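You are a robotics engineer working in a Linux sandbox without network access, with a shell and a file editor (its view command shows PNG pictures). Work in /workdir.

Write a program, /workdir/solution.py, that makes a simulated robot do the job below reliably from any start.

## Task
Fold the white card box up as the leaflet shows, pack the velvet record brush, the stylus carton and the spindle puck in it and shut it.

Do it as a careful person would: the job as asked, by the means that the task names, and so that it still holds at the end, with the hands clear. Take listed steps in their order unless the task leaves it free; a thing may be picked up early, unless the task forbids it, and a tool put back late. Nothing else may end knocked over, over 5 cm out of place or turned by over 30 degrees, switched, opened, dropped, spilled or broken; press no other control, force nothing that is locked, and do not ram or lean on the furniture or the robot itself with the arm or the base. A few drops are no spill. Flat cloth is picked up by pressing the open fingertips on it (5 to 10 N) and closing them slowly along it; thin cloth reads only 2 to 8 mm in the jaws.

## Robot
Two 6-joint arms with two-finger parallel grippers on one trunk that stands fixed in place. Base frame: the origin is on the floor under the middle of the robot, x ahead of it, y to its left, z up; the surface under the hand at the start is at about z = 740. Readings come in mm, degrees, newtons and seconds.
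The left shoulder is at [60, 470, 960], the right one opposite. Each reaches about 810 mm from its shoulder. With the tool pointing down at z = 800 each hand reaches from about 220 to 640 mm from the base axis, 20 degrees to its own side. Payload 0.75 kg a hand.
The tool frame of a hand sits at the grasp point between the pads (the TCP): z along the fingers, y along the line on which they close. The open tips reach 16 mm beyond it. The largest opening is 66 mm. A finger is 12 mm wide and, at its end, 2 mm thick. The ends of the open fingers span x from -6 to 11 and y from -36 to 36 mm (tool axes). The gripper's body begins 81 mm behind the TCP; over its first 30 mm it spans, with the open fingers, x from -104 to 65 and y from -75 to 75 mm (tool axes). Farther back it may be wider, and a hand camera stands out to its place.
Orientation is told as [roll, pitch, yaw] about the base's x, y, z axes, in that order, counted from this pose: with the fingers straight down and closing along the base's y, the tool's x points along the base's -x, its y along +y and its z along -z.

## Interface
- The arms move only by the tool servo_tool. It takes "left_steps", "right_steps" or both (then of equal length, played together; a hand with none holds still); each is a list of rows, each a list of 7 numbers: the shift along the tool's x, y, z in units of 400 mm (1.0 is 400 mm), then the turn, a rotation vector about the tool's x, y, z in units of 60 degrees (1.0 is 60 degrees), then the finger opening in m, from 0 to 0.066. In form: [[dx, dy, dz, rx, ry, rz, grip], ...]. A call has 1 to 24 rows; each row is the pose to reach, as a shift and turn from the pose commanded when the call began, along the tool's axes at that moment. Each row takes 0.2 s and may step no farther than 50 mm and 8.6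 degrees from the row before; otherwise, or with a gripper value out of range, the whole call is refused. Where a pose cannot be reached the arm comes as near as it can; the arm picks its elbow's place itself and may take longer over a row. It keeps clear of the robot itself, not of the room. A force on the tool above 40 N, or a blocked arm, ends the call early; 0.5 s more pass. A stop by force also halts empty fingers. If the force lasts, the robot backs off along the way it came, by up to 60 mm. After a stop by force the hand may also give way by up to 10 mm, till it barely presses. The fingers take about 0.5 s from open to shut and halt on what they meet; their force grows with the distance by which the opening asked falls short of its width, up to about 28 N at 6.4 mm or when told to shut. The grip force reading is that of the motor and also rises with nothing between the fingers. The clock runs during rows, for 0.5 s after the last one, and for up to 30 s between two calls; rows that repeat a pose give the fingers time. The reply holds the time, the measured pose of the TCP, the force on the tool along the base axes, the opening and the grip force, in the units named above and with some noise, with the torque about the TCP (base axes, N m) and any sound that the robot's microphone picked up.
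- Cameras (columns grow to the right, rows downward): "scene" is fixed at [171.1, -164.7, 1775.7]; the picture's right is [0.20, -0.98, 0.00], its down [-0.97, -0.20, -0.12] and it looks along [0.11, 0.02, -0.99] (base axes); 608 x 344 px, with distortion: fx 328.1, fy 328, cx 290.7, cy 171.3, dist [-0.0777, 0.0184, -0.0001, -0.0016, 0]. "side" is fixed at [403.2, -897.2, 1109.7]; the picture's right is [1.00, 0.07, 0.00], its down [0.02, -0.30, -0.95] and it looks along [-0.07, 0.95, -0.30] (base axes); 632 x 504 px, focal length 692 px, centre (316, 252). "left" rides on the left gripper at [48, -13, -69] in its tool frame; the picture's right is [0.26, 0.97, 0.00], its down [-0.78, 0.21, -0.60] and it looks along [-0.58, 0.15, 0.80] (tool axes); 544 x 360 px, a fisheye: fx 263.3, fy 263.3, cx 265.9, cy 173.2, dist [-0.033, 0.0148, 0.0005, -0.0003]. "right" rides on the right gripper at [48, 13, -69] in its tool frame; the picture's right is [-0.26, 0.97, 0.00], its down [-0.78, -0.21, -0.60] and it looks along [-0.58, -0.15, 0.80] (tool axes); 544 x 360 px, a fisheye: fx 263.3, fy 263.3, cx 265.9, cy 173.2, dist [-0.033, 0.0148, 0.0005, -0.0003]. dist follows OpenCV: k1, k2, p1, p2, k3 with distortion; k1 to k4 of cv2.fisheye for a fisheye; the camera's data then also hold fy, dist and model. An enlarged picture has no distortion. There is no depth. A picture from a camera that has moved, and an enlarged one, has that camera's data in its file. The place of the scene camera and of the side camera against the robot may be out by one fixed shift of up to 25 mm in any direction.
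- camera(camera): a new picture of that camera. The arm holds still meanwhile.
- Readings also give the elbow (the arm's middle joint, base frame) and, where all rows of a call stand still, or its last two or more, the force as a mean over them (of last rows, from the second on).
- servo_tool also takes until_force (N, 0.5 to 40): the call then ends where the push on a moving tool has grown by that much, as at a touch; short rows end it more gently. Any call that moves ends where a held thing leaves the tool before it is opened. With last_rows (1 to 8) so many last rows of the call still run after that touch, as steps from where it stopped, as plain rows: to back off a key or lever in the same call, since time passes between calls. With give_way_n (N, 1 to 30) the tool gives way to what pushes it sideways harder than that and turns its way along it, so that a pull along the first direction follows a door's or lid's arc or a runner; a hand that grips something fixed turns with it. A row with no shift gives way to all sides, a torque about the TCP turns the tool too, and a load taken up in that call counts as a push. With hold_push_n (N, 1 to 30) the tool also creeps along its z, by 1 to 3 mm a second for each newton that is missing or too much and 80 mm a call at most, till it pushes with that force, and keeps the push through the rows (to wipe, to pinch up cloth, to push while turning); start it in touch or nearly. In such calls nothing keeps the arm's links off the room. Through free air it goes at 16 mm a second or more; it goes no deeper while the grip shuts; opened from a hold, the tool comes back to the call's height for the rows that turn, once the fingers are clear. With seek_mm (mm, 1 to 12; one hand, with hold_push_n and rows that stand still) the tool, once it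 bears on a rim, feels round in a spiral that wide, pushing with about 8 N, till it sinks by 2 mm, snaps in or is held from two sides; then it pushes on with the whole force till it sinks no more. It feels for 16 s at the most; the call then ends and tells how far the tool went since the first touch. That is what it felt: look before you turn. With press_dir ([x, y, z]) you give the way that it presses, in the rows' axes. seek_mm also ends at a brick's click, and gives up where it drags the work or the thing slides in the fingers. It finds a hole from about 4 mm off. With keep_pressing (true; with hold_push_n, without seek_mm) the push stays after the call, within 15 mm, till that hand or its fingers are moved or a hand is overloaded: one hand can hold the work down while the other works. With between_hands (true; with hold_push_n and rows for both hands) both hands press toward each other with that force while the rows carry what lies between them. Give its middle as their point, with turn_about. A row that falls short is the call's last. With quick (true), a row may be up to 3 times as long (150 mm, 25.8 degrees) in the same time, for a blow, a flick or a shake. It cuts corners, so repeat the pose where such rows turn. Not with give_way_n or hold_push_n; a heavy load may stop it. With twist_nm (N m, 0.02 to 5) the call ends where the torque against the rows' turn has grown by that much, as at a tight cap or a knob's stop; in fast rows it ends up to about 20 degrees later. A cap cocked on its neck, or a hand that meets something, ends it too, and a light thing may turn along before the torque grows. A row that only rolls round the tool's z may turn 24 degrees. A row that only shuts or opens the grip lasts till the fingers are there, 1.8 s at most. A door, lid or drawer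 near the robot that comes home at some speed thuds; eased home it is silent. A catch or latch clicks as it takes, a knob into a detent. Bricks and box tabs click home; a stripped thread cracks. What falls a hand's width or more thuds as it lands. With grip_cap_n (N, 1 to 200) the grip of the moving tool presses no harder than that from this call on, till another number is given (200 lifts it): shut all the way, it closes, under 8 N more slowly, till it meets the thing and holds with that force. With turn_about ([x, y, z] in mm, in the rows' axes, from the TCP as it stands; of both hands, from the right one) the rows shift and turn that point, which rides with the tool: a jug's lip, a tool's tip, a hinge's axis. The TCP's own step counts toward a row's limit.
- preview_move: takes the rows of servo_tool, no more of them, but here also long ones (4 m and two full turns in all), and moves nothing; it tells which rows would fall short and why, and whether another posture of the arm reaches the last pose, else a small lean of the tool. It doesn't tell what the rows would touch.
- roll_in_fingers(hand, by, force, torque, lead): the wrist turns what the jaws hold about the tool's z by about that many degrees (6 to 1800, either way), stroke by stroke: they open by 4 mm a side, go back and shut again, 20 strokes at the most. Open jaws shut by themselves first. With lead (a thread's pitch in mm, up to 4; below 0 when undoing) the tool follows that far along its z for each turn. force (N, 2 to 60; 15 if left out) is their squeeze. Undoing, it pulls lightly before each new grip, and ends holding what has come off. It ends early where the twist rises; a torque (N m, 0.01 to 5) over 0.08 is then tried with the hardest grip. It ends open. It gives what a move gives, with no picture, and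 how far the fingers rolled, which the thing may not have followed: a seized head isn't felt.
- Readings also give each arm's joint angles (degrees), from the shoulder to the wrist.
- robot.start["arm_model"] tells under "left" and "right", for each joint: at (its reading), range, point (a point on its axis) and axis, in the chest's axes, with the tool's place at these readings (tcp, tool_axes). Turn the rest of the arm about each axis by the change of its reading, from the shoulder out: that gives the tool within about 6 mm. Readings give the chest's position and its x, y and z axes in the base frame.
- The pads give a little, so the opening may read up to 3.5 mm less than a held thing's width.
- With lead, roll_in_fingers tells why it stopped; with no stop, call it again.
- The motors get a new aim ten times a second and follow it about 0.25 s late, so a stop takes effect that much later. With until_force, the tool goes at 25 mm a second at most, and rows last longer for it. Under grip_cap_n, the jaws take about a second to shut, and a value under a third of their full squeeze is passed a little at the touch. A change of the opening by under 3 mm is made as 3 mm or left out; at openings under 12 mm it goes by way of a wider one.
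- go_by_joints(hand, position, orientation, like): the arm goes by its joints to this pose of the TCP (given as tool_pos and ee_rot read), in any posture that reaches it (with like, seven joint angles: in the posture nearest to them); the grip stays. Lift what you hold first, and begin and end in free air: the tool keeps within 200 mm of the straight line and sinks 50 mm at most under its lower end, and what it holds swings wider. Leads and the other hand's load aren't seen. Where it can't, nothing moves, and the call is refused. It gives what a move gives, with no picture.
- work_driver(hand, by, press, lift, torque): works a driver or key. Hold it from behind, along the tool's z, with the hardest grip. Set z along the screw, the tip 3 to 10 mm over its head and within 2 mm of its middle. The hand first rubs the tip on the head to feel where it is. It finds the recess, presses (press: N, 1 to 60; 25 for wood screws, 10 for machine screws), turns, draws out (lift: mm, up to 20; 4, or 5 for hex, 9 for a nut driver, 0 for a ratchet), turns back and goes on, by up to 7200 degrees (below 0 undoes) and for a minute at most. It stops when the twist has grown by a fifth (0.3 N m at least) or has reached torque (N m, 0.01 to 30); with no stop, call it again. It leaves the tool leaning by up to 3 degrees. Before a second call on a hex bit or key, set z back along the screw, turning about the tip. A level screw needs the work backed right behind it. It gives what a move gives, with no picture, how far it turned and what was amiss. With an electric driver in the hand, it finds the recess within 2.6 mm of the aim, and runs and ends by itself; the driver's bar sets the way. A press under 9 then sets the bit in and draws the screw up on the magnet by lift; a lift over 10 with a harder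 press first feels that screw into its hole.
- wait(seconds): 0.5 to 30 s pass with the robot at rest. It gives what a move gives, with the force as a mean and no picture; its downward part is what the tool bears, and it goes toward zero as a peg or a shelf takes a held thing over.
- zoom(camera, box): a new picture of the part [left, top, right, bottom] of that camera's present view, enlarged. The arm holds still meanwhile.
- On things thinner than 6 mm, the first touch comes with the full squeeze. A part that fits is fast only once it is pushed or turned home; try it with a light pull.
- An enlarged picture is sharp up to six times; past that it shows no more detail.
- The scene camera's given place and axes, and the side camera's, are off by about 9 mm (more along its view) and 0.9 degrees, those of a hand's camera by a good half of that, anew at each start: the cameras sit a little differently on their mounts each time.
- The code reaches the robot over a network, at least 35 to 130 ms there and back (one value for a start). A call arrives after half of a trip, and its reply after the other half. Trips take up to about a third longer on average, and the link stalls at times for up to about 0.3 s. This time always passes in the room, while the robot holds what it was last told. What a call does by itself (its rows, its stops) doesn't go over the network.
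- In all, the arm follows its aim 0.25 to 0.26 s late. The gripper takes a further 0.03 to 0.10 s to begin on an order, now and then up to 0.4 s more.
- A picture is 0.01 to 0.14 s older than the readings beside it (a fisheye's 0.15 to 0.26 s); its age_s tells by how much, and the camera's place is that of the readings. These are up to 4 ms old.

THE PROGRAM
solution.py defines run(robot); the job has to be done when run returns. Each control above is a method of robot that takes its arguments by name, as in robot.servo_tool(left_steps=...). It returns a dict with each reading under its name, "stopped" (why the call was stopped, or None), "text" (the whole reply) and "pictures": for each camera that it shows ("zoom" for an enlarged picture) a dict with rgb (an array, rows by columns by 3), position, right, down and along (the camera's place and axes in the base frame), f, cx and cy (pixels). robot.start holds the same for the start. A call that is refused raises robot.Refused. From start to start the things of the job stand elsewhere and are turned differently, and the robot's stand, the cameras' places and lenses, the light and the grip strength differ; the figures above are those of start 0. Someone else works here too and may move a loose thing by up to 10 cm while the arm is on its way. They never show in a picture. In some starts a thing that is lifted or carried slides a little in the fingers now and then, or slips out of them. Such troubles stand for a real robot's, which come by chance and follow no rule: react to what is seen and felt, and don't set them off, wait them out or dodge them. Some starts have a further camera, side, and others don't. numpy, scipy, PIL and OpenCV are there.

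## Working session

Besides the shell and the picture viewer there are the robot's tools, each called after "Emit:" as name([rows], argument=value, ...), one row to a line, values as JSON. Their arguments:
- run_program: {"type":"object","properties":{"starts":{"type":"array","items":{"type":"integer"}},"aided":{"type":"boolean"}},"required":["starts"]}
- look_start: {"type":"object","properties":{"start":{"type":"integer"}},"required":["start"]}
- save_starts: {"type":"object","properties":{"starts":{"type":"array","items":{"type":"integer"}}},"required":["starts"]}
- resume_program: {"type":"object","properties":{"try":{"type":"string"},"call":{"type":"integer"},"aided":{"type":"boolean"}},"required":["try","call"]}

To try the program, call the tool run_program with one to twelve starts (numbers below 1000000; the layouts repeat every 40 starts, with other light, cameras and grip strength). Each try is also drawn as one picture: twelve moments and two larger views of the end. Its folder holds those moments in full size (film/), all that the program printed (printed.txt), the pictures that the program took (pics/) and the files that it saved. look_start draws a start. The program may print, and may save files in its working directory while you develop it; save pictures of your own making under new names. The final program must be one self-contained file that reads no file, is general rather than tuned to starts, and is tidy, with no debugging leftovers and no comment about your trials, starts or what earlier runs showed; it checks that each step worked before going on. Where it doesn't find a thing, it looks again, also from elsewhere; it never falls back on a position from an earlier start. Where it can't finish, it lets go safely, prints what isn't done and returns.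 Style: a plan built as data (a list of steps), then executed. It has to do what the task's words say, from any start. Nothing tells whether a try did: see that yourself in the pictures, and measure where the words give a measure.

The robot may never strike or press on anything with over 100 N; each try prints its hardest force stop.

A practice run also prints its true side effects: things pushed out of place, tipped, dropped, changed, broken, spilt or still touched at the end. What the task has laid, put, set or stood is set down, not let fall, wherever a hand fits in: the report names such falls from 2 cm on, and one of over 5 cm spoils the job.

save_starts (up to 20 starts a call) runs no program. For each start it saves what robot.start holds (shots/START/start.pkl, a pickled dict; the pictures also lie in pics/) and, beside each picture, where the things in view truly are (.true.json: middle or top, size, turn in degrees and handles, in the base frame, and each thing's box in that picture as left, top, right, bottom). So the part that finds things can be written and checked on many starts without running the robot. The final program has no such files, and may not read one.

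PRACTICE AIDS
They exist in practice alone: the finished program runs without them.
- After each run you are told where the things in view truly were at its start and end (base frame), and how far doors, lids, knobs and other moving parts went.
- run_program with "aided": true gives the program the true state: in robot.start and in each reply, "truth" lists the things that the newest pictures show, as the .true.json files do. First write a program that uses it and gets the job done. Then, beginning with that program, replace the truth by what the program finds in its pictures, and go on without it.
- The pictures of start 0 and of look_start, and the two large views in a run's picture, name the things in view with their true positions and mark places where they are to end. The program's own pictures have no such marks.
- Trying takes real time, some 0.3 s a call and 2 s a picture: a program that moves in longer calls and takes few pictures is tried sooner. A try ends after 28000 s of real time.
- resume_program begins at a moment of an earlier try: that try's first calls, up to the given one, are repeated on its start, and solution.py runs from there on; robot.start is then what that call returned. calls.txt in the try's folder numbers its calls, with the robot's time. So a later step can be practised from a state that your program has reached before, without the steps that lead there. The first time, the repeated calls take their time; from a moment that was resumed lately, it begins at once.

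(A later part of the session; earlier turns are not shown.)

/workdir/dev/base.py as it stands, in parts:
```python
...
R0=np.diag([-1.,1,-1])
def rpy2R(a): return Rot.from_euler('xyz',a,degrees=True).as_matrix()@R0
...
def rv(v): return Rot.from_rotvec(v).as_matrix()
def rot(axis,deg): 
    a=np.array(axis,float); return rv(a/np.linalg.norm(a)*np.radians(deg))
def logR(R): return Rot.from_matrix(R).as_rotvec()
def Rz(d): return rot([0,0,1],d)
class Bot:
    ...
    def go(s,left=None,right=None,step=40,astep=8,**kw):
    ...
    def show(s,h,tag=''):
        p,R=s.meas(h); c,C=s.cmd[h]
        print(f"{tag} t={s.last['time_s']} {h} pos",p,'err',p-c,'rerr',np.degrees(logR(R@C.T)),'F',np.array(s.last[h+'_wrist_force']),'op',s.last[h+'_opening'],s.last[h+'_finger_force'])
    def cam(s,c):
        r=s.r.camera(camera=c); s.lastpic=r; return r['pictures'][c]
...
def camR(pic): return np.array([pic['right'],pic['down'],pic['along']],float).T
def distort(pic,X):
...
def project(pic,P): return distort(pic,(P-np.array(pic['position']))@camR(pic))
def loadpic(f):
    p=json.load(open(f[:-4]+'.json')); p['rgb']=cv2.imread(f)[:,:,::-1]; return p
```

View /workdir/pics/rect.png

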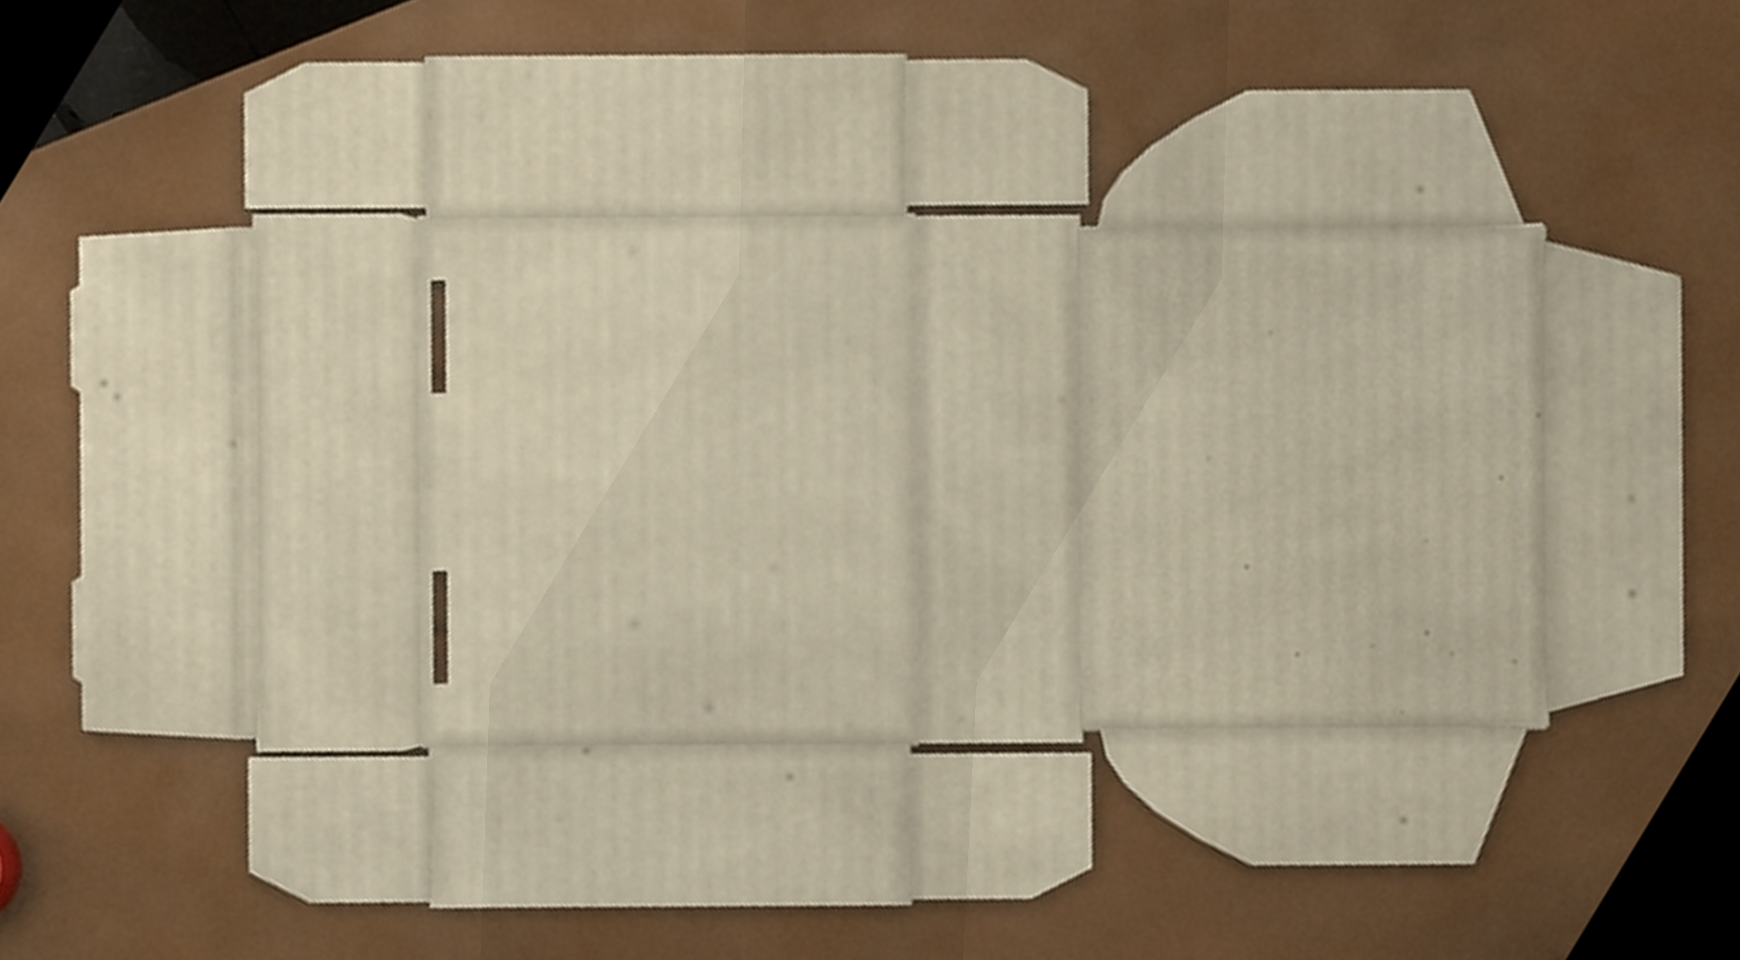

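View /workdir/pics/grip.png

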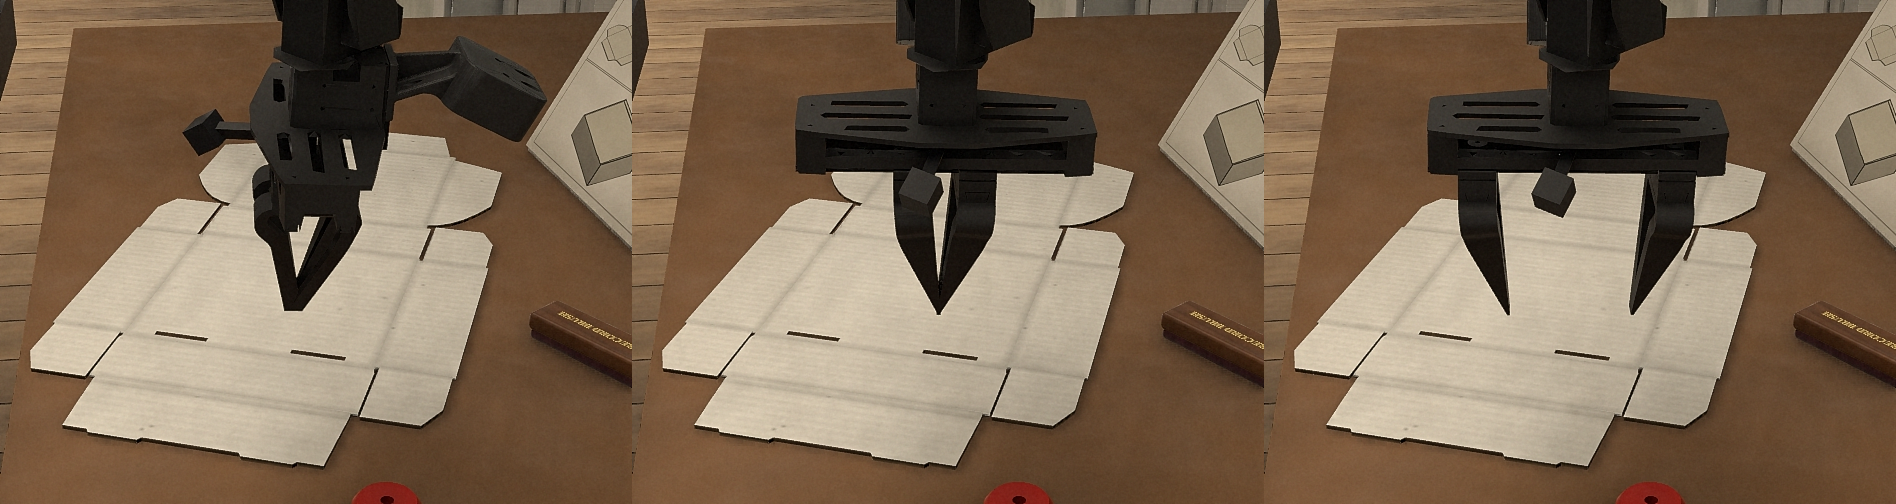

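```bash
cd /workdir; python3 - <<'E'
import cv2,numpy as np
d='runs/004_start5/pics/'
cv2.imwrite('pics/a.png',np.hstack([cv2.imread(d+f) for f in('007_right.png','013_right.png')]))
import json,glob
for s in range(20):
    for c in ('left','right'):
        j=json.load(open(f'shots/{s}/pics/000_{c}.json'))
        if s<6: print(s,c,j['f'],j['cx'],j['cy'],j['dist'])
exec(open('dev/base.py').read())
np.set_printoptions(precision=3)
for s in range(6):
    d=pickle.load(open(f'shots/{s}/start.pkl','rb'))
    for h in('left','right'):
        R=rpy2R(d[h+'_ee_rot']); p=d['pictures'][h]
        print(s,h,R.T@(p['position']-d[h+'_tool_pos']),R.T@p['along'],R.T@p['right'], d['arm_model'][h]['point'][1], d['chest position'])
E
```

```text
0 left 263.3 265.9 173.2 [-0.033, 0.0148, 0.0005, -0.0003]
0 right 263.3 265.9 173.2 [-0.033, 0.0148, 0.0005, -0.0003]
1 left 263.3 265.9 173.2 [-0.033, 0.0148, 0.0005, -0.0003]
1 right 263.3 265.9 173.2 [-0.033, 0.0148, 0.0005, -0.0003]
2 left 263.3 265.9 173.2 [-0.033, 0.0148, 0.0005, -0.0003]
2 right 263.3 265.9 173.2 [-0.033, 0.0148, 0.0005, -0.0003]
3 left 263.3 265.9 173.2 [-0.033, 0.0148, 0.0005, -0.0003]
3 right 263.3 265.9 173.2 [-0.033, 0.0148, 0.0005, -0.0003]
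4 left 263.3 265.9 173.2 [-0.033, 0.0148, 0.0005, -0.0003]
4 right 263.3 265.9 173.2 [-0.033, 0.0148, 0.0005, -0.0003]
5 left 263.3 265.9 173.2 [-0.033, 0.0148, 0.0005, -0.0003]
5 right 263.3 265.9 173.2 [-0.033, 0.0148, 0.0005, -0.0003]
0 left [ 47.855 -13.043 -69.025] [-0.576  0.155  0.802] [ 0.256  0.967 -0.003] [60.0, 470.0, 0.0] [-0.0, -0.2, 959.9]
0 right [ 46.252  13.321 -68.626] [-0.576 -0.151  0.803] [-0.256  0.967 -0.002] [60.0, -470.0, 0.0] [-0.0, -0.2, 959.9]
1 left [ 47.94  -12.479 -69.261] [-0.577  0.153  0.802] [ 0.256  0.967 -0.   ] [60.0, 470.0, 0.0] [0.0, 0.1, 960.0]
1 right [ 46.938  12.042 -68.807] [-0.578 -0.153  0.802] [-0.257  0.967 -0.   ] [60.0, -470.0, 0.0] [0.0, 0.1, 960.0]
2 left [ 47.962 -12.877 -69.482] [-0.577  0.152  0.802] [0.255 0.967 0.   ] [60.0, 470.0, 0.0] [-0.1, -0.1, 960.2]
2 right [ 47.995  13.187 -68.126] [-0.578 -0.154  0.802] [-0.257  0.967  0.001] [60.0, -470.0, 0.0] [-0.1, -0.1, 960.2]
3 left [ 47.66  -13.036 -69.333] [-0.577  0.153  0.802] [0.256 0.967 0.001] [60.0, 470.0, 0.0] [-0.0, -0.1, 960.0]
3 right [ 48.381  13.98  -68.814] [-0.578 -0.153  0.802] [-0.256  0.967 -0.   ] [60.0, -470.0, 0.0] [-0.0, -0.1, 960.0]
4 left [ 47.857 -12.842 -68.93 ] [-0.575  0.152  0.804] [ 0.255  0.967 -0.   ] [60.0, 470.0, 0.0] [-0.1, -0.0, 960.1]
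4 right [ 46.22   13.341 -68.591] [-0.576 -0.154  0.803] [-0.257  0.967  0.001] [60.0, -470.0, 0.0] [-0.1, -0.0, 960.1]
5 left [ 48.239 -13.058 -69.389] [-0.577  0.152  0.802] [ 0.254  0.967 -0.   ] [60.0, 470.0, 0.0] [0.2, 0.2, 960.2]
5 right [ 46.479  12.999 -68.889] [-0.576 -0.154  0.803] [-0.257  0.966  0.001] [60.0, -470.0, 0.0] [0.2, 0.2, 960.2]
```

View /workdir/pics/a.png

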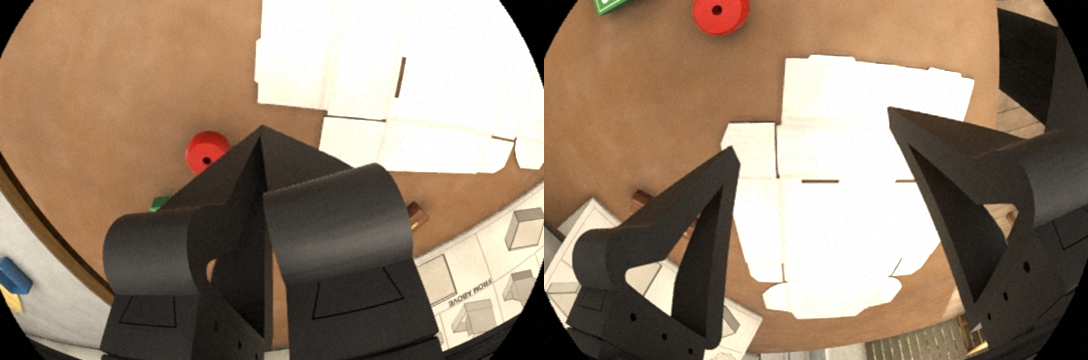

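```bash
cd /workdir; cat > dev/kin.py <<'E'
SH={'left':np.array([60,470,960.]),'right':np.array([60,-470,960.])}
L1,L2,L3=305.9,300.,199.7
LIM=np.array([[-175,175],[-104,70],[2,178],[-175,175],[-105,126],[-175,175.]])
def Ry(d): return rot([0,1,0],d)
def Rx(d): return rot([1,0,0],d)
def sgn(h): return np.array([-1,1,1,-1,1,-1.]) if h=='left' else np.ones(6)
def fk(h,q,full=False):
    q=np.array(q,float)*sgn(h)
    A=Rz(q[0])@Ry(q[1]+11.2); el=SH[h]+A@[0,0,L1]
    B=A@Ry(q[2]-11.2-90+0.0)
    w=el+B@[L2,0,0]
    C=B@Rx(q[3]); D=C@Ry(q[4]); E=D@Rx(q[5])
    R=E@np.array([[0,0,1],[0,1,0],[-1,0,0.]])
    p=w+R[:,2]*L3
    if full: return p,R,[SH[h],SH[h],el,w,w,w],[np.array([0,0,1.]),A[:,1],A[:,1],B[:,0],C[:,1],D[:,0]]
    return p,R
def ik(h,p,R,flip=False):
    w=np.array(p,float)-R[:,2]*L3-SH[h]; r=np.hypot(w[0],w[1]); d=np.linalg.norm(w)
    if d>L1+L2-1: return None
    q0=np.degrees(np.arctan2(w[1],w[0]))
    a=np.degrees(np.arctan2(r,w[2]))-np.degrees(np.arccos((L1**2+d*d-L2**2)/(2*L1*d)))
    e=180-np.degrees(np.arccos((L1**2+L2**2-d*d)/(2*L1*L2)))
    B=Rz(q0)@Ry(a+e-90)
    M=B.T@R@np.array([[0,0,1],[0,1,0],[-1,0,0.]]).T
    s=-1 if flip else 1
    q4=s*np.degrees(np.arccos(np.clip(M[0,0],-1,1))); q3=np.degrees(np.arctan2(s*M[1,0],-s*M[2,0])); q5=np.degrees(np.arctan2(s*M[0,1],s*M[0,2]))
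    return np.array([q0,a-11.2,e+11.2,q3,q4,q5])*sgn(h)
def q6(r,h): return np.array(r[h+'_joint angles'],float)[[0,1,3,4,5,6]]
E
python3 - <<'E'
exec(open('dev/base.py').read());exec(open('dev/kin.py').read())
for s in range(4):
    d=pickle.load(open(f'shots/{s}/start.pkl','rb'))
    for h in('left','right'):
        q=q6(d,h); p,R=fk(h,q); print(h,q,p-d[h+'_tool_pos'],np.degrees(logR(R@rpy2R(d[h+'_ee_rot']).T)),ik(h,d[h+'_tool_pos'],rpy2R(d[h+'_ee_rot']))-q)
ims=[]
for s,c in((9,'scene'),(0,'side'),(5,'scene')):
    p=loadpic(f'shots/{s}/pics/000_{c}.png'); im=cv2.resize(p['rgb'][:,:,::-1],None,fx=1,fy=1)
    for x,z,col in((200,833,(0,0,255)),(200,780,(0,255,0))):
        P=np.c_[np.full(50,x),np.linspace(-600,600,50),np.full(50,z)]
        for u in project(p,P): cv2.circle(im,tuple(map(int,u)),1,col,-1)
    ims.append(cv2.copyMakeBorder(im,0,504-im.shape[0],0,0,0))
cv2.imwrite('pics/a.png',np.hstack(ims))
E
```

```text
left [ 57.1  46.2  26.9   0.1 107.8  56.9] [ 0.  -0.  -0.3] [ 0.1  0.1 -0. ] [ 0.  -0.3  0.4 -0.  -0.3  0. ]
right [ 16.   -6.1 103.9  -0.1  82.7  16.3] [-0.  -0.4  0.1] [-0.   0.1  0. ] [ 0.1 -0.   0.   0.  -0.1  0.1]
left [50.5  9.2 75.3 -0.1 96.2 50.3] [-0.2  0.4 -0.3] [ 0.1  0.1 -0.1] [ 0.   0.  -0.1  0.  -0.1  0.1]
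right [61.1 20.8 61.7 -0.1 98.2 60.9] [-0.3  0.   0.5] [ 0.  -0.   0.1] [-0.   0.1 -0.   0.  -0.   0. ]
left [50.4  9.  75.4  0.  96.3 50.3] [-0.3  0.   0.1] [0. 0. 0.] [-0.   0.   0.  -0.  -0.1 -0. ]
right [51.4 14.6 83.7  0.  82.5 51.3] [-0.2  0.2  0.2] [-0.   0.   0.1] [-0.  -0.   0.1  0.  -0.1  0.1]
left [52.7 20.8 71.9  0.  88.  52.6] [-0.3 -0.3  0.9] [-0.1  0.   0. ] [ 0.   0.1  0.1 -0.1 -0.   0. ]
right [51.8 16.5 77.1  0.  87.1 51.8] [0.4 0.1 0.5] [ 0.  0. -0.] [ 0.1 -0.   0.2 -0.1 -0.1  0.1]
```

View /workdir/pics/a.png

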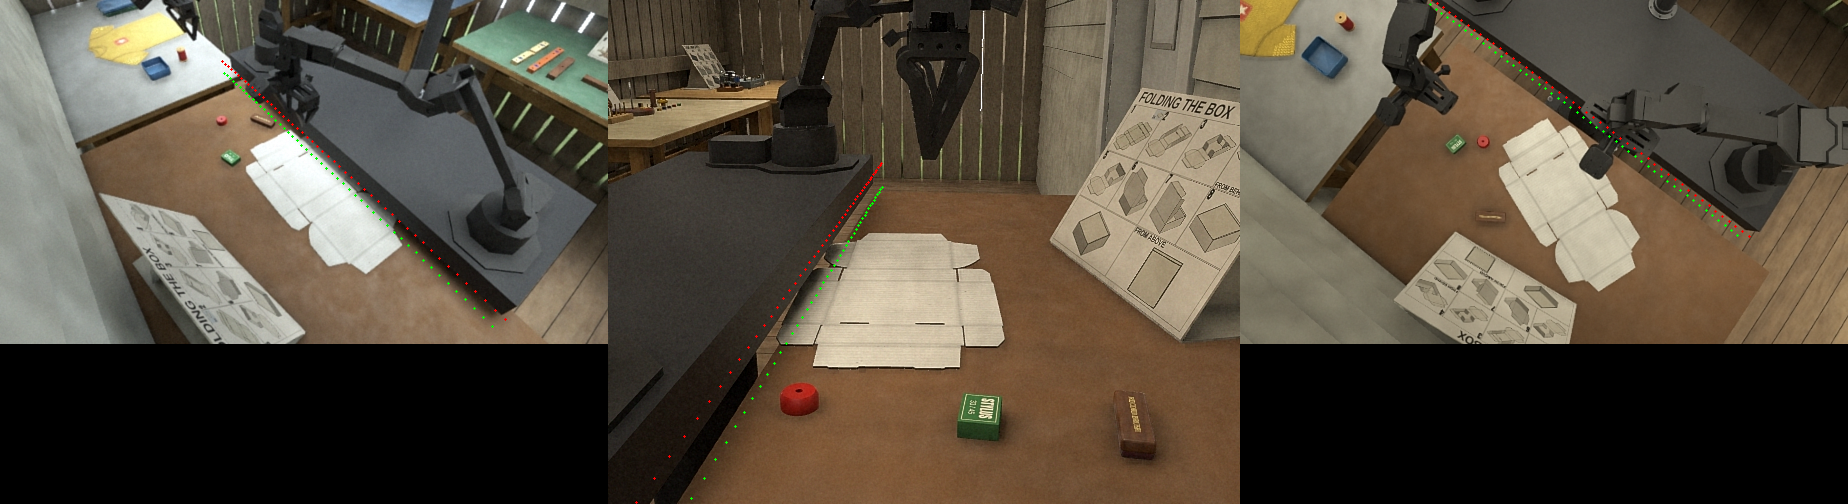

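```bash
cd /workdir
cat > dev/flat.py <<'E'
HALF=[(0,-193.4),(29.5,-193.4),(32,-196.5),(62.5,-196.5),(65,-193.4),(81.2,-193.4),(84.2,-136.2),(88,-136.2),(88,-86),(89.8,-86),(89.8,-138.6),(127.7,-138.6),(137.8,-119),(137.8,-79.1),(140,-79.1),(140,79.1),(137.8,79.1),(137.8,119),(127.7,138.6),(89.8,138.6),(89.8,81),(87,81),(87,135.5),(82.6,135.5),(82.6,141.5),(92,143.5),(101,150),(109,159),(118,173.5),(127.3,191),(127.3,264.3),(82.6,281.2),(82.6,288.8),(77.3,288.8),(65.8,333.4),(0,333.4)]
def outline():
    P=np.array(HALF+[(-x,y) for x,y in HALF[-2:0:-1]],float)
    loops=[P]+[np.array([(a,-78),(a,-73.3),(b,-73.3),(b,-78)]) for a,b in((29.3,66),(-66,-29.3))]
    pts=[];nrm=[];idx=[];k=0
    for L in loops:
        for a,b in zip(L,np.roll(L,-1,0)):
            l=np.linalg.norm(b-a); t=(b-a)/l; k+=1
            if l<7: continue
            for s in np.linspace(2.5,l-2.5,max(2,int(l/4))):
                pts.append([*(a+t*s),0]); nrm.append([t[1],-t[0],0]); idx.append(k)
    return np.array(pts),np.array(nrm),np.array(idx)
def sample(im,uv):
    return cv2.remap(im,uv[...,0].astype(np.float32),uv[...,1].astype(np.float32),cv2.INTER_LINEAR,borderMode=cv2.BORDER_CONSTANT,borderValue=np.nan)
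def fitflat(pic,c,yaw,dbg=None,wins=(30,20,12,6,4,3,3)):
    """camera pose given the blank's pose"""
    P,N,I=outline(); P=P@Rz(yaw).T+[c[0],c[1],743]; N=N@Rz(yaw).T
    im=cv2.GaussianBlur(pic['rgb'].astype(np.float32),(0,0),0.6); w=im.min(2)*.5+im[...,2]*.5; 
    top=np.percentile(w,97); v=im.max(2)
    dark=cv2.dilate(cv2.morphologyEx((v<0.27*top).astype(np.uint8),cv2.MORPH_OPEN,np.ones((7,7))),np.ones((9,9))).astype(np.float32)
    p=np.array(pic['position'],float); R=camR(pic); u,_,vt=np.linalg.svd(R); R=u@vt
    pr=lambda X,p,R: distort(pic,(X-p)@R)
    for win in wins:
        uv=pr(P,p,R); T=np.cross([0,0,1],N); t=pr(P+T,p,R)-uv; n=np.c_[t[:,1],-t[:,0]]; n/=np.linalg.norm(n,axis=1)[:,None]
        n*=np.sign(((pr(P+N,p,R)-uv)*n).sum(1))[:,None]
        s=np.arange(-win-1,win+1.01,.5); S=sample(w,uv[:,None]+n[:,None]*s[None,:,None])
        g=np.nan_to_num(S[:,:-4]-S[:,4:]); s=s[2:-2]; j=g.argmax(1).clip(1,len(s)-2); a=np.arange(len(g))
        g0,g1,g2=g[a,j-1],g[a,j],g[a,j+1]; off=s[j]+.25*((g0-g2)/np.minimum(g0-2*g1+g2,-1e-3)).clip(-2,2)
        tg=uv+n*off[:,None]
        ok=(g1>0.15*top)&(sample(dark,tg[:,None])[:,0]<.1)&(((P-p)@R)[:,2]>0.3*np.linalg.norm(P-p,axis=1))&(S[a,j]>0.5*top)
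        for it in range(5):
            f=lambda x: ((pr(P[ok],p+x[:3],rv(x[3:]/300)@R)-tg[ok])*n[ok]).sum(1)
            r=f(np.zeros(6)); J=np.array([(f(e*.01)-r)/.01 for e in np.eye(6)]).T
            W=1/(1+(r/(win/5))**2)**2
            x=-np.linalg.solve(J.T@(J*W[:,None])+np.eye(6)*0.02*win**2/9,J.T@(W*r)); p=p+x[:3]; R=rv(x[3:]/300)@R
    good=abs(r)<1
    if dbg:
        o=cv2.resize(pic['rgb'][:,:,::-1],None,fx=2,fy=2)
        for q,k in zip(pr(P,p,R),ok): cv2.circle(o,tuple(map(int,q*2+1)),1,(0,0,255) if k else (255,0,0),-1)
        cv2.imwrite(dbg,o)
    scale=np.linalg.norm(pr(P+N,p,R)-pr(P,p,R),axis=1)
    return p,R,dict(n=int(good.sum()),of=int(ok.sum()),rms=float(np.sqrt(np.mean(r[good]**2))),sd=np.sqrt(np.diag(np.linalg.inv(J.T@(J*W[:,None]))))*.3,res=(I[ok][good],(r/scale[ok])[good]))
E
cat > dev/e2.py <<'E'
def run(robot):
    b=Bot(robot); T={o['name']:o for o in robot.start['truth']}; B=T['white card box']; c=np.array(B['centre'])
    rng=np.random.default_rng(1); data=[]
    park={'left':[300,420,1000],'right':[300,-420,1000]}
    b.go(left=[(park['left'],None)],right=[(park['right'],None)])
    for h in('left','right'):
        n=0; az=np.degrees(np.arctan2(*(c-SH[h])[1::-1]))
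        while n<14:
            R=Rz(az+rng.uniform(-40,40))@Ry(-rng.uniform(-5,40))@Rz(rng.uniform(-100,100))@R0
            p=np.array([rng.uniform(270,470),c[1]+rng.uniform(-250,250),rng.uniform(800,900)])
            q=ik(h,p,R)
            if q is None or (q<LIM[:,0]+8).any() or (q>LIM[:,1]-8).any() or q[2]<25 or abs(q[4])<25 or abs(q[3])>80 or abs(q[5])>130: continue
            if p[0]<320 and p[2]<850: continue
            pic=dict(robot.start['pictures'][h]); Rm=rpy2R(robot.start[h+'_ee_rot']); C=R@Rm.T@camR(pic)
            pic.update(position=p+R@[48,0,-69],right=C[:,0],down=C[:,1],along=C[:,2])
            uv=project(pic,outline()[0]@Rz(B['yaw']).T+c)
            if ((uv[:,0]>40)&(uv[:,0]<500)&(uv[:,1]>0)&(uv[:,1]<300)).mean()<.55: continue
            b.go(**{h:[(p,R),(p,R),(p,R)]}); b.show(h)
            pic=b.cam(h); data.append(dict(h=h,cmd=b.cmd[h],r={k:v for k,v in b.last.items() if k!='pictures'},pic=pic)); n+=1
        b.go(**{h:[(b.cmd[h][0]*[1,1,0]+[0,0,930],None),(park[h],R0)]})
    pickle.dump((T,data),open('data.pkl','wb'))
E
cat dev/base.py dev/kin.py dev/flat.py dev/e2.py > solution.py
```

```text
(no output)
```

Emit:
run_program(starts=[8], aided=true)

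```text
start 8: the program ran to its end; ended at 78 s after 59 calls; force stops 0; side effects: none; picture: runs/005_start8/film.png
truly, at the start (base frame, mm): white card box middle [343.0, 69.0, 741.0], turned 3.0 degrees; velvet record brush middle [423.0, -366.0, 750.0], turned -64.0 degrees; white card box inside top [342.0, 71.0, 743.0], turned 3.0 degrees; stylus carton middle [437.0, -241.0, 749.0], turned 93.0 degrees; spindle puck middle [465.0, -150.0, 748.0], turned 19.0 degrees; white card box back wall middle [336.0, 177.0, 741.0], turned to -0.0 degrees (shut 90.0, open 0.0); white card box left side middle [230.0, 62.0, 741.0], turned to -0.0 degrees (shut 90.0, open 0.0); white card box right side middle [456.0, 76.0, 741.0], turned to -0.0 degrees (shut 90.0, open 0.0); white card box front wall middle [349.0, -39.0, 741.0], turned to -0.0 degrees (shut 90.0, open 0.0); white card box left back ear middle [223.0, 170.0, 741.0], turned to 0.0 degrees (shut 90.0, open 0.0); white card box right back ear middle [449.0, 183.0, 741.0], turned to 0.0 degrees (shut 90.0, open 0.0); white card box wall top middle [351.0, -69.0, 741.0], turned to -0.0 degrees (shut 90.0, open 0.0); white card box left front ear middle [236.0, -45.0, 741.0], turned to -0.0 degrees (shut 90.0, open 0.0); white card box right front ear middle [462.0, -32.0, 741.0], turned to -0.0 degrees (shut 90.0, open 0.0); white card box inner wall middle [352.0, -98.0, 741.0], turned to -0.0 degrees (shut 90.0, open 0.0); white card box lid middle [330.0, 280.0, 741.0], turned to 0.0 degrees (shut 90.0, open 0.0)
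truly, at the end (base frame, mm): white card box middle [343.0, 69.0, 741.0], turned 3.0 degrees; velvet record brush middle [423.0, -366.0, 750.0], turned -64.0 degrees; white card box inside top [342.0, 71.0, 743.0], turned 3.0 degrees; stylus carton middle [437.0, -241.0, 749.0], turned 93.0 degrees; spindle puck middle [465.0, -150.0, 748.0], turned 19.0 degrees; box leaflet middle [631.0, 179.0, 873.0], turned -87.0 degrees; white card box right lid wing middle [432.0, 289.0, 741.0], turned to 0.0 degrees (shut 90.0, open 0.0); white card box inner wall middle [352.0, -98.0, 741.0], turned to -0.0 degrees (shut 90.0, open 0.0); white card box right back ear middle [449.0, 183.0, 741.0], turned to 0.0 degrees (shut 90.0, open 0.0); white card box wall top middle [351.0, -69.0, 741.0], turned to -0.0 degrees (shut 90.0, open 0.0); patching spool middle [346.0, -790.0, 767.0], turned -90.0 degrees; white card box lid middle [330.0, 280.0, 741.0], turned to 0.0 degrees (shut 90.0, open 0.0)
truly, parts that move: white card box back wall turns from 90 (shut) to 0 (open) degrees: -0 at the start, -0 to -0 on the way, -0 at the end; white card box left side turns from 90 (shut) to 0 (open) degrees: -0 at the start, -0 to -0 on the way, -0 at the end; white card box right side turns from 90 (shut) to 0 (open) degrees: -0 at the start, -0 to -0 on the way, -0 at the end; white card box front wall turns from 90 (shut) to 0 (open) degrees: -0 at the start, -0 to -0 on the way, -0 at the end; white card box left back ear turns from 90 (shut) to 0 (open) degrees: 0 at the start, 0 to 0 on the way, 0 at the end; white card box right back ear turns from 90 (shut) to 0 (open) degrees: 0 at the start, 0 to 0 on the way, 0 at the end; white card box wall top turns from 90 (shut)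 to 0 (open) degrees: -0 at the start, -0 to -0 on the way, -0 at the end; white card box left front ear turns from 90 (shut) to 0 (open) degrees: -0 at the start, -0 to -0 on the way, -0 at the end
as far as the arm can row 13 (row 13: joint 6 at its end (1 is at the shoulder); short by 9.0 mm and 9.0 degrees)
 t=30.4 left pos [348.  103.5 877.2] err [66.8 91.7 21.2] rerr [-22.8  13.1  76.2] F [-5.9  8.9  0.1] op 66.0 0.1
!! left hand out of reach, approached as far as the arm can row 1 (row 1: joint 6 at its end (1 is at the shoulder); short by 13.0 mm and 6.0 degrees)
 t=31.2 left pos [343.9 101.5 876. ] err [  16.6 -191.1  -20.2] rerr [  34.2  -23.6 -150.7] F [ 2.7 -2.8  1.8] op 66.0 0.3
!! left hand out of reach, approached as far as the arm can row 1 (row 1: joint 6 at its end (1 is at the shoulder); short by 16.0 mm and 6.0 degrees)
 t=32.0 left pos [342.3 104.1 872.7] err [-38.9  -1.7  59.5] rerr [ 10.8 -23.7 -70.9] F [ 2.5 -3.1  1.9] op 66.0 0.1
 t=35.3 left pos [329.9 132.6 894.9] err [-27.3  14.6  45. ] rerr [ 11.7 -22.6 -72.9] F [ 6.  -8.9 -1.8] op 66.0 0.1
 t=43.1 right pos [345.6  86.2 834.8] err [ 3.7 -4.  -2. ] rerr [-0.7 -0.5 -0.5] F [ -9.7 -17.8   0.9] op 66.0 0.1
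 t=45.5 right pos [ 356.5 -181.5  813.2] err [-0.  -2.4 -8. ] rerr [-1.3  0.4  0.1] F [ 6.2  6.9 -4.9] op 66.0 0.0
 t=47.3 right pos [ 345.9 -126.   853.5] err [ 1.5 -3.5  1.1] rerr [-0.4 -0.6 -0. ] F [-5.7 -8.1 -0.2] op 66.0 0.1
 t=50.0 right pos [344.2 -40.1 871.4] err [ 1.8 -3.6 -0.6] rerr [-0.3 -0.5 -0.3] F [ -6.6 -10.9  -0.8] op 66.0 0.0
 t=51.8 right pos [455.5  38.6 871.4] err [-1.2 -3.4 -1.6] rerr [-1.  -0.2  0.1] F [ -9.5 -10.2   1. ] op 66.0 0.2
 t=54.0 right pos [ 442.2 -107.9  872.1] err [ -0.5  -0.1 -14.1] rerr [-1.4  0.6  0.4] F [ 8.2  7.7 -3.8] op 66.0 0.0
 t=55.8 right pos [412.1 -91.6 883.6] err [ 1.  -3.2  0.9] rerr [-0.5 -0.5 -0. ] F [ -8.6 -11.1  -0.3] op 66.0 0.0
 t=57.6 right pos [429.9  10.4 884.6] err [ 1.6 -2.  -1.2] rerr [-0.8  0.  -0.3] F [-13.  -18.6  -1.7] op 66.0 0.1
 t=60.8 right pos [322.4 -41.6 857.9] err [  1.9  -3.4 -16.2] rerr [-2.3  0.2  0.2] F [ 7.  12.9 -1.2] op 66.0 0.1
 t=63.1 right pos [405.9 -77.2 843.7] err [ -0.8  -2.3 -15.8] rerr [-1.8  0.8  0. ] F [ 8.2 10.2 -2.7] op 66.0 0.0
 t=65.9 right pos [300.   47.3 882.9] err [ 2.5 -3.  -1.2] rerr [-0.6 -0.5 -0.3] F [ -5.7 -13.9  -0.9] op 66.0 0.0
 t=68.3 right pos [320.8 -74.5 878.8] err [  0.5  -0.5 -14.4] rerr [-1.7  0.1  0.3] F [ 6.4 10.9 -3. ] op 66.0 0.0
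 t=70.9 right pos [ 315.4 -126.2  847.2] err [ 0.7 -2.4 -9.3] rerr [-1.4  0.3  0.2] F [ 4.9  7.7 -3.6] op 66.0 0.0
 t=74.2 right pos [457.4 -65.7 840.9] err [-0.8 -1.4  0.6] rerr [-0.4 -0.3 -0. ] F [-10.5  -9.    0.9] op 66.0 0.0
```

```bash
cd /workdir; ls runs/005_start8; cat > dev/an2.py <<'E'
for f in('base','kin','flat'): exec(open(f'dev/{f}.py').read())
T,data=pickle.load(open('runs/005_start8/data.pkl','rb'))
c=T['white card box']['centre']; d=np.array(T['white card box lid']['centre'])-T['white card box inner wall']['centre']; yaw=np.degrees(np.arctan2(-d[0],d[1]))
ims=[]
for i,D in enumerate(data):
    h=D['h']; pic=D['pic']; p,R,info=fitflat(pic,c,yaw,'pics/t.png'); ims.append(cv2.resize(cv2.imread('pics/t.png'),None,fx=.42,fy=.42,interpolation=cv2.INTER_AREA))
    dR=R@camR(pic).T; tip=np.array(D['r'][h+'_tool_pos']); tt=p+dR@(tip-pic['position'])
    q=q6(D['r'],h); qc=ik(h,*D['cmd'])
    print(i,h[0],info['n'],info['of'],round(info['rms'],2),'dtip',tt-tip,'drot',np.degrees(logR(dR)),'dq',ik(h,tt,dR@rpy2R(D['r'][h+'_ee_rot']))-q,'q',q.round(0),'lag',q-qc)
cv2.imwrite('pics/a.png',np.vstack([np.hstack(ims[i:i+4]) for i in (0,4,16,20)]))
E
python3 dev/an2.py
```

```text
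calls.txt
data.pkl
film
film.png
pics
printed.txt
solution.py
0 l 309 310 0.29 dtip [-2.5  4.8  2. ] drot [-0.6  1.9  0. ] dq [-1.4 -0.9  0.4  3.8  0.6 -4. ] q [ 55.   5. 128. -10.  35.  45.] lag [ 0.  -0.9  0.6 -0.1 -0.   0.2]
1 l 283 283 0.3 dtip [-1.7  3.9  4.1] drot [-1.2  2.4 -0.9] dq [-1.3 -0.7  0.5  3.1  0.8 -3.2] q [56. 25. 85.  3. 63. 27.] lag [ 0.2 -0.8  0.4 -0.2 -0.2  0.5]
2 l 249 249 0.28 dtip [3.  1.9 4.2] drot [-0.8  0.9 -0.1] dq [-1.2 -0.3 -0.3  1.8  1.  -2.2] q [ 50.  10. 116.  18.  42. -62.] lag [ 0.2  1.2 -0.4 -0.3  0.2  0.2]
3 l 269 269 0.23 dtip [-3.1  1.9  3.7] drot [-1.7  2.3 -0.9] dq [-1.  -0.8  0.6  3.5  0.3 -3.3] q [52. 30. 83. -0. 60. 73.] lag [ 0.1 -0.9  0.6  0.1 -0.4 -0.2]
4 l 316 318 0.27 dtip [-3.6  4.3  2. ] drot [-0.7  2.3 -0.3] dq [-1.1 -0.9  0.6  3.6  0.4 -3.6] q [ 60.   7. 117. -12.  46.  62.] lag [-0.3  1.1 -0.3 -0.1  0.1  0.2]
5 l 240 240 0.26 dtip [0.2 3.7 3.7] drot [-1.   2.1 -0.3] dq [-1.4 -0.4 -0.2  2.7  1.3 -3. ] q [ 47.  24.  99.   0.  56. -16.] lag [ 0.1 -0.8  0.4  0.3 -0.1  0. ]
6 l 300 300 0.28 dtip [0.8 3.6 3.4] drot [-1.2  1.5 -0.2] dq [-1.6 -0.3 -0.1  2.5  1.  -3.1] q [ 40.  15. 112.   5.  50. -35.] lag [ 0.1  1.1 -0.2  0.3  0.1 -0.2]
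7 l 275 275 0.32 dtip [3.3 0.4 4.3] drot [-1.2  1.5 -1.3] dq [-1.1  0.3 -1.3  2.1  1.  -2.6] q [  52.   37.   65.    2.   75. -100.] lag [-0.2 -0.8  0.3  0.3 -0.   0.2]
8 l 309 312 0.31 dtip [2.2 2.7 3.5] drot [-1.5  1.2 -0.6] dq [-1.2 -0.1 -0.5  2.   0.8 -2.5] q [ 34.  37.  80.   1.  66. -77.] lag [ 0.2  0.2 -0.1  0.6  0.1 -0.6]
9 l 287 287 0.32 dtip [4.2 4.1 4.1] drot [-0.9  0.2  0.1] dq [-1.3 -0.2 -0.4  2.2  0.5 -2.4] q [  33.   14.  110.    8.   35. -111.] lag [ 0.1  1.1 -0.2  0.4  0.2 -0.2]
10 l 297 299 0.23 dtip [ 0.4 -0.3  4.1] drot [-1.5  0.9 -0.2] dq [-0.8 -0.6  0.1  2.7 -0.1 -2.4] q [  53.   19.  101.   -4.   44. -175.] lag [ -15.9  -11.9   15.5   10.7   -9.9 -301.6]
11 l 290 290 0.22 dtip [ 1.3 -0.5  4.8] drot [-1.5  0.9 -0.1] dq [-0.8 -0.5  0.1  2.5 -0.2 -2.3] q [  54.   19.  102.   -5.   44. -175.] lag [  19.5   26.2  -31.4   -3.1    6.1 -135.4]
12 l 285 285 0.23 dtip [ 1.1 -0.5  4.5] drot [-1.4  0.9 -0.2] dq [-0.8 -0.5 -0.1  2.7 -0.1 -2.5] q [  54.   19.  102.   -6.   44. -175.] lag [  8.9 -12.4   8.2 -17.8  -1.4 -53. ]
13 l 269 271 0.31 dtip [3.8 1.1 4.5] drot [-0.6  1.  -0.4] dq [-1.2 -0.  -0.9  2.1  1.1 -2.8] q [ 52.  13. 107.  -3.  46. -98.] lag [  6.4 -10.4   6.2 -15.5   1.2 -59.4]
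14 r 223 223 0.18 dtip [-4.1 12.8  6.2] drot [ 1.5 -1.4  0.5] dq [ 1.1  0.6 -2.  -0.8 -0.6  0.7] q [ 61.  54.  48.   5.  63. -78.] lag [-0.2 -0.1  0.4 -0.9 -0.1  0.5]
15 r 432 433 0.29 dtip [-1.  12.6  6. ] drot [ 1.6 -1.1  1.2] dq [ 1.1 -0.2 -0.6  0.2 -1.1 -0. ] q [ 47.  19. 119. -13.  26. -44.] lag [ 0.1  1.2 -0.3 -1.3  0.4  0.8]
16 r 340 341 0.28 dtip [3.9 9.8 4.4] drot [ 1.6 -1.5  0.8] dq [ 0.5  0.1 -0.7 -0.1 -1.6 -0.3] q [ 50.  22. 101.   1.  48. -27.] lag [-0.1 -0.5  0.4 -0.9 -0.   0.3]
17 r 287 288 0.22 dtip [-3.6 12.8  4. ] drot [ 1.5 -1.3  0.8] dq [ 1.2  0.2 -1.  -0.4 -1.3  0.7] q [ 58.  32.  80.  -3.  60. -74.] lag [-0.1 -0.4  0.7 -0.8 -0.2  0.5]
18 r 231 232 0.18 dtip [-3.3 10.3 10. ] drot [ 1.2 -1.9  0.6] dq [ 1.1 -0.3 -0.5 -1.4 -1.3  1.1] q [ 51.  43.  66.   4.  36. -76.] lag [ 0.1 -0.4  0.7 -1.2  0.3  0.5]
19 r 286 286 0.25 dtip [1.2 9.8 9.4] drot [ 1.4 -1.7  1. ] dq [ 0.6 -0.4 -0.6 -0.1 -1.2 -0.2] q [ 44.  24.  98.  -4.  30. -34.] lag [ 0.2  1.8 -0.3 -0.9  0.1  0.3]
20 r 346 346 0.26 dtip [ 3.6 10.2  2.5] drot [ 1.6 -1.7  0.7] dq [ 0.5  0.2 -0.8 -0.1 -1.9 -0.1] q [ 48.  36.  70.  -1.  73. -31.] lag [-0.  -0.3  0.5 -0.8 -0.   0.2]
21 r 306 307 0.25 dtip [-0.6 12.7  4.6] drot [ 1.5 -1.5  0.8] dq [ 0.9  1.3 -3.2 -0.3 -0.2  0.1] q [ 54.  55.  36.  -6.  82. -54.] lag [-0.1  0.7 -1.2 -0.5  1.2  0.1]
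22 r 258 258 0.28 dtip [5.5 6.3 2.4] drot [ 2.2 -1.1  0.7] dq [-0.2 -0.2 -0.2  0.1 -2.2 -0.9] q [59. 37. 73. -1. 72. 30.] lag [ 0.   2.1 -0.5 -1.1  0.5  0.2]
23 r 295 295 0.21 dtip [3.3 9.9 6.1] drot [ 1.6 -1.6  0.9] dq [ 0.5 -0.  -0.8 -0.1 -1.5 -0.3] q [ 49.  32.  86.  -2.  47. -22.] lag [ 0.1  2.  -0.6 -0.8  0.5  0.4]
24 r 252 252 0.21 dtip [-4.2 13.4  5.2] drot [ 1.6 -1.2  0.6] dq [ 1.1  0.8 -2.2 -0.5 -0.5  0.8] q [ 65.  41.  62.   1.  67. -70.] lag [-0.1 -0.2  0.5 -0.8 -0.   0.3]
25 r 415 415 0.26 dtip [ 2.3 11.7  1.6] drot [ 1.8 -1.1  0.7] dq [ 0.5  0.6 -1.4  0.  -1.4 -0.1] q [ 57.  31.  80.  -1.  73. -29.] lag [ 0.3  2.  -0.4 -0.9 -0.   0.3]
26 r 291 293 0.29 dtip [4.8 4.9 6.5] drot [ 1.9 -1.6  0.7] dq [-0.2 -0.6  0.   0.7 -1.9 -1.5] q [ 52.  15. 116.   5.  29.  15.] lag [-0.1  1.3 -0.2 -0.9  0.2  0.3]
27 r 349 351 0.27 dtip [ 0.5 10.   5.9] drot [ 0.9 -2.   0.3] dq [ 1.  -0.3 -0.4 -0.7 -1.6  0.7] q [ 42.  41.  71.  12.  54. -78.] lag [ 0.1 -0.4  0.6 -0.6 -0.2  0.3]
```

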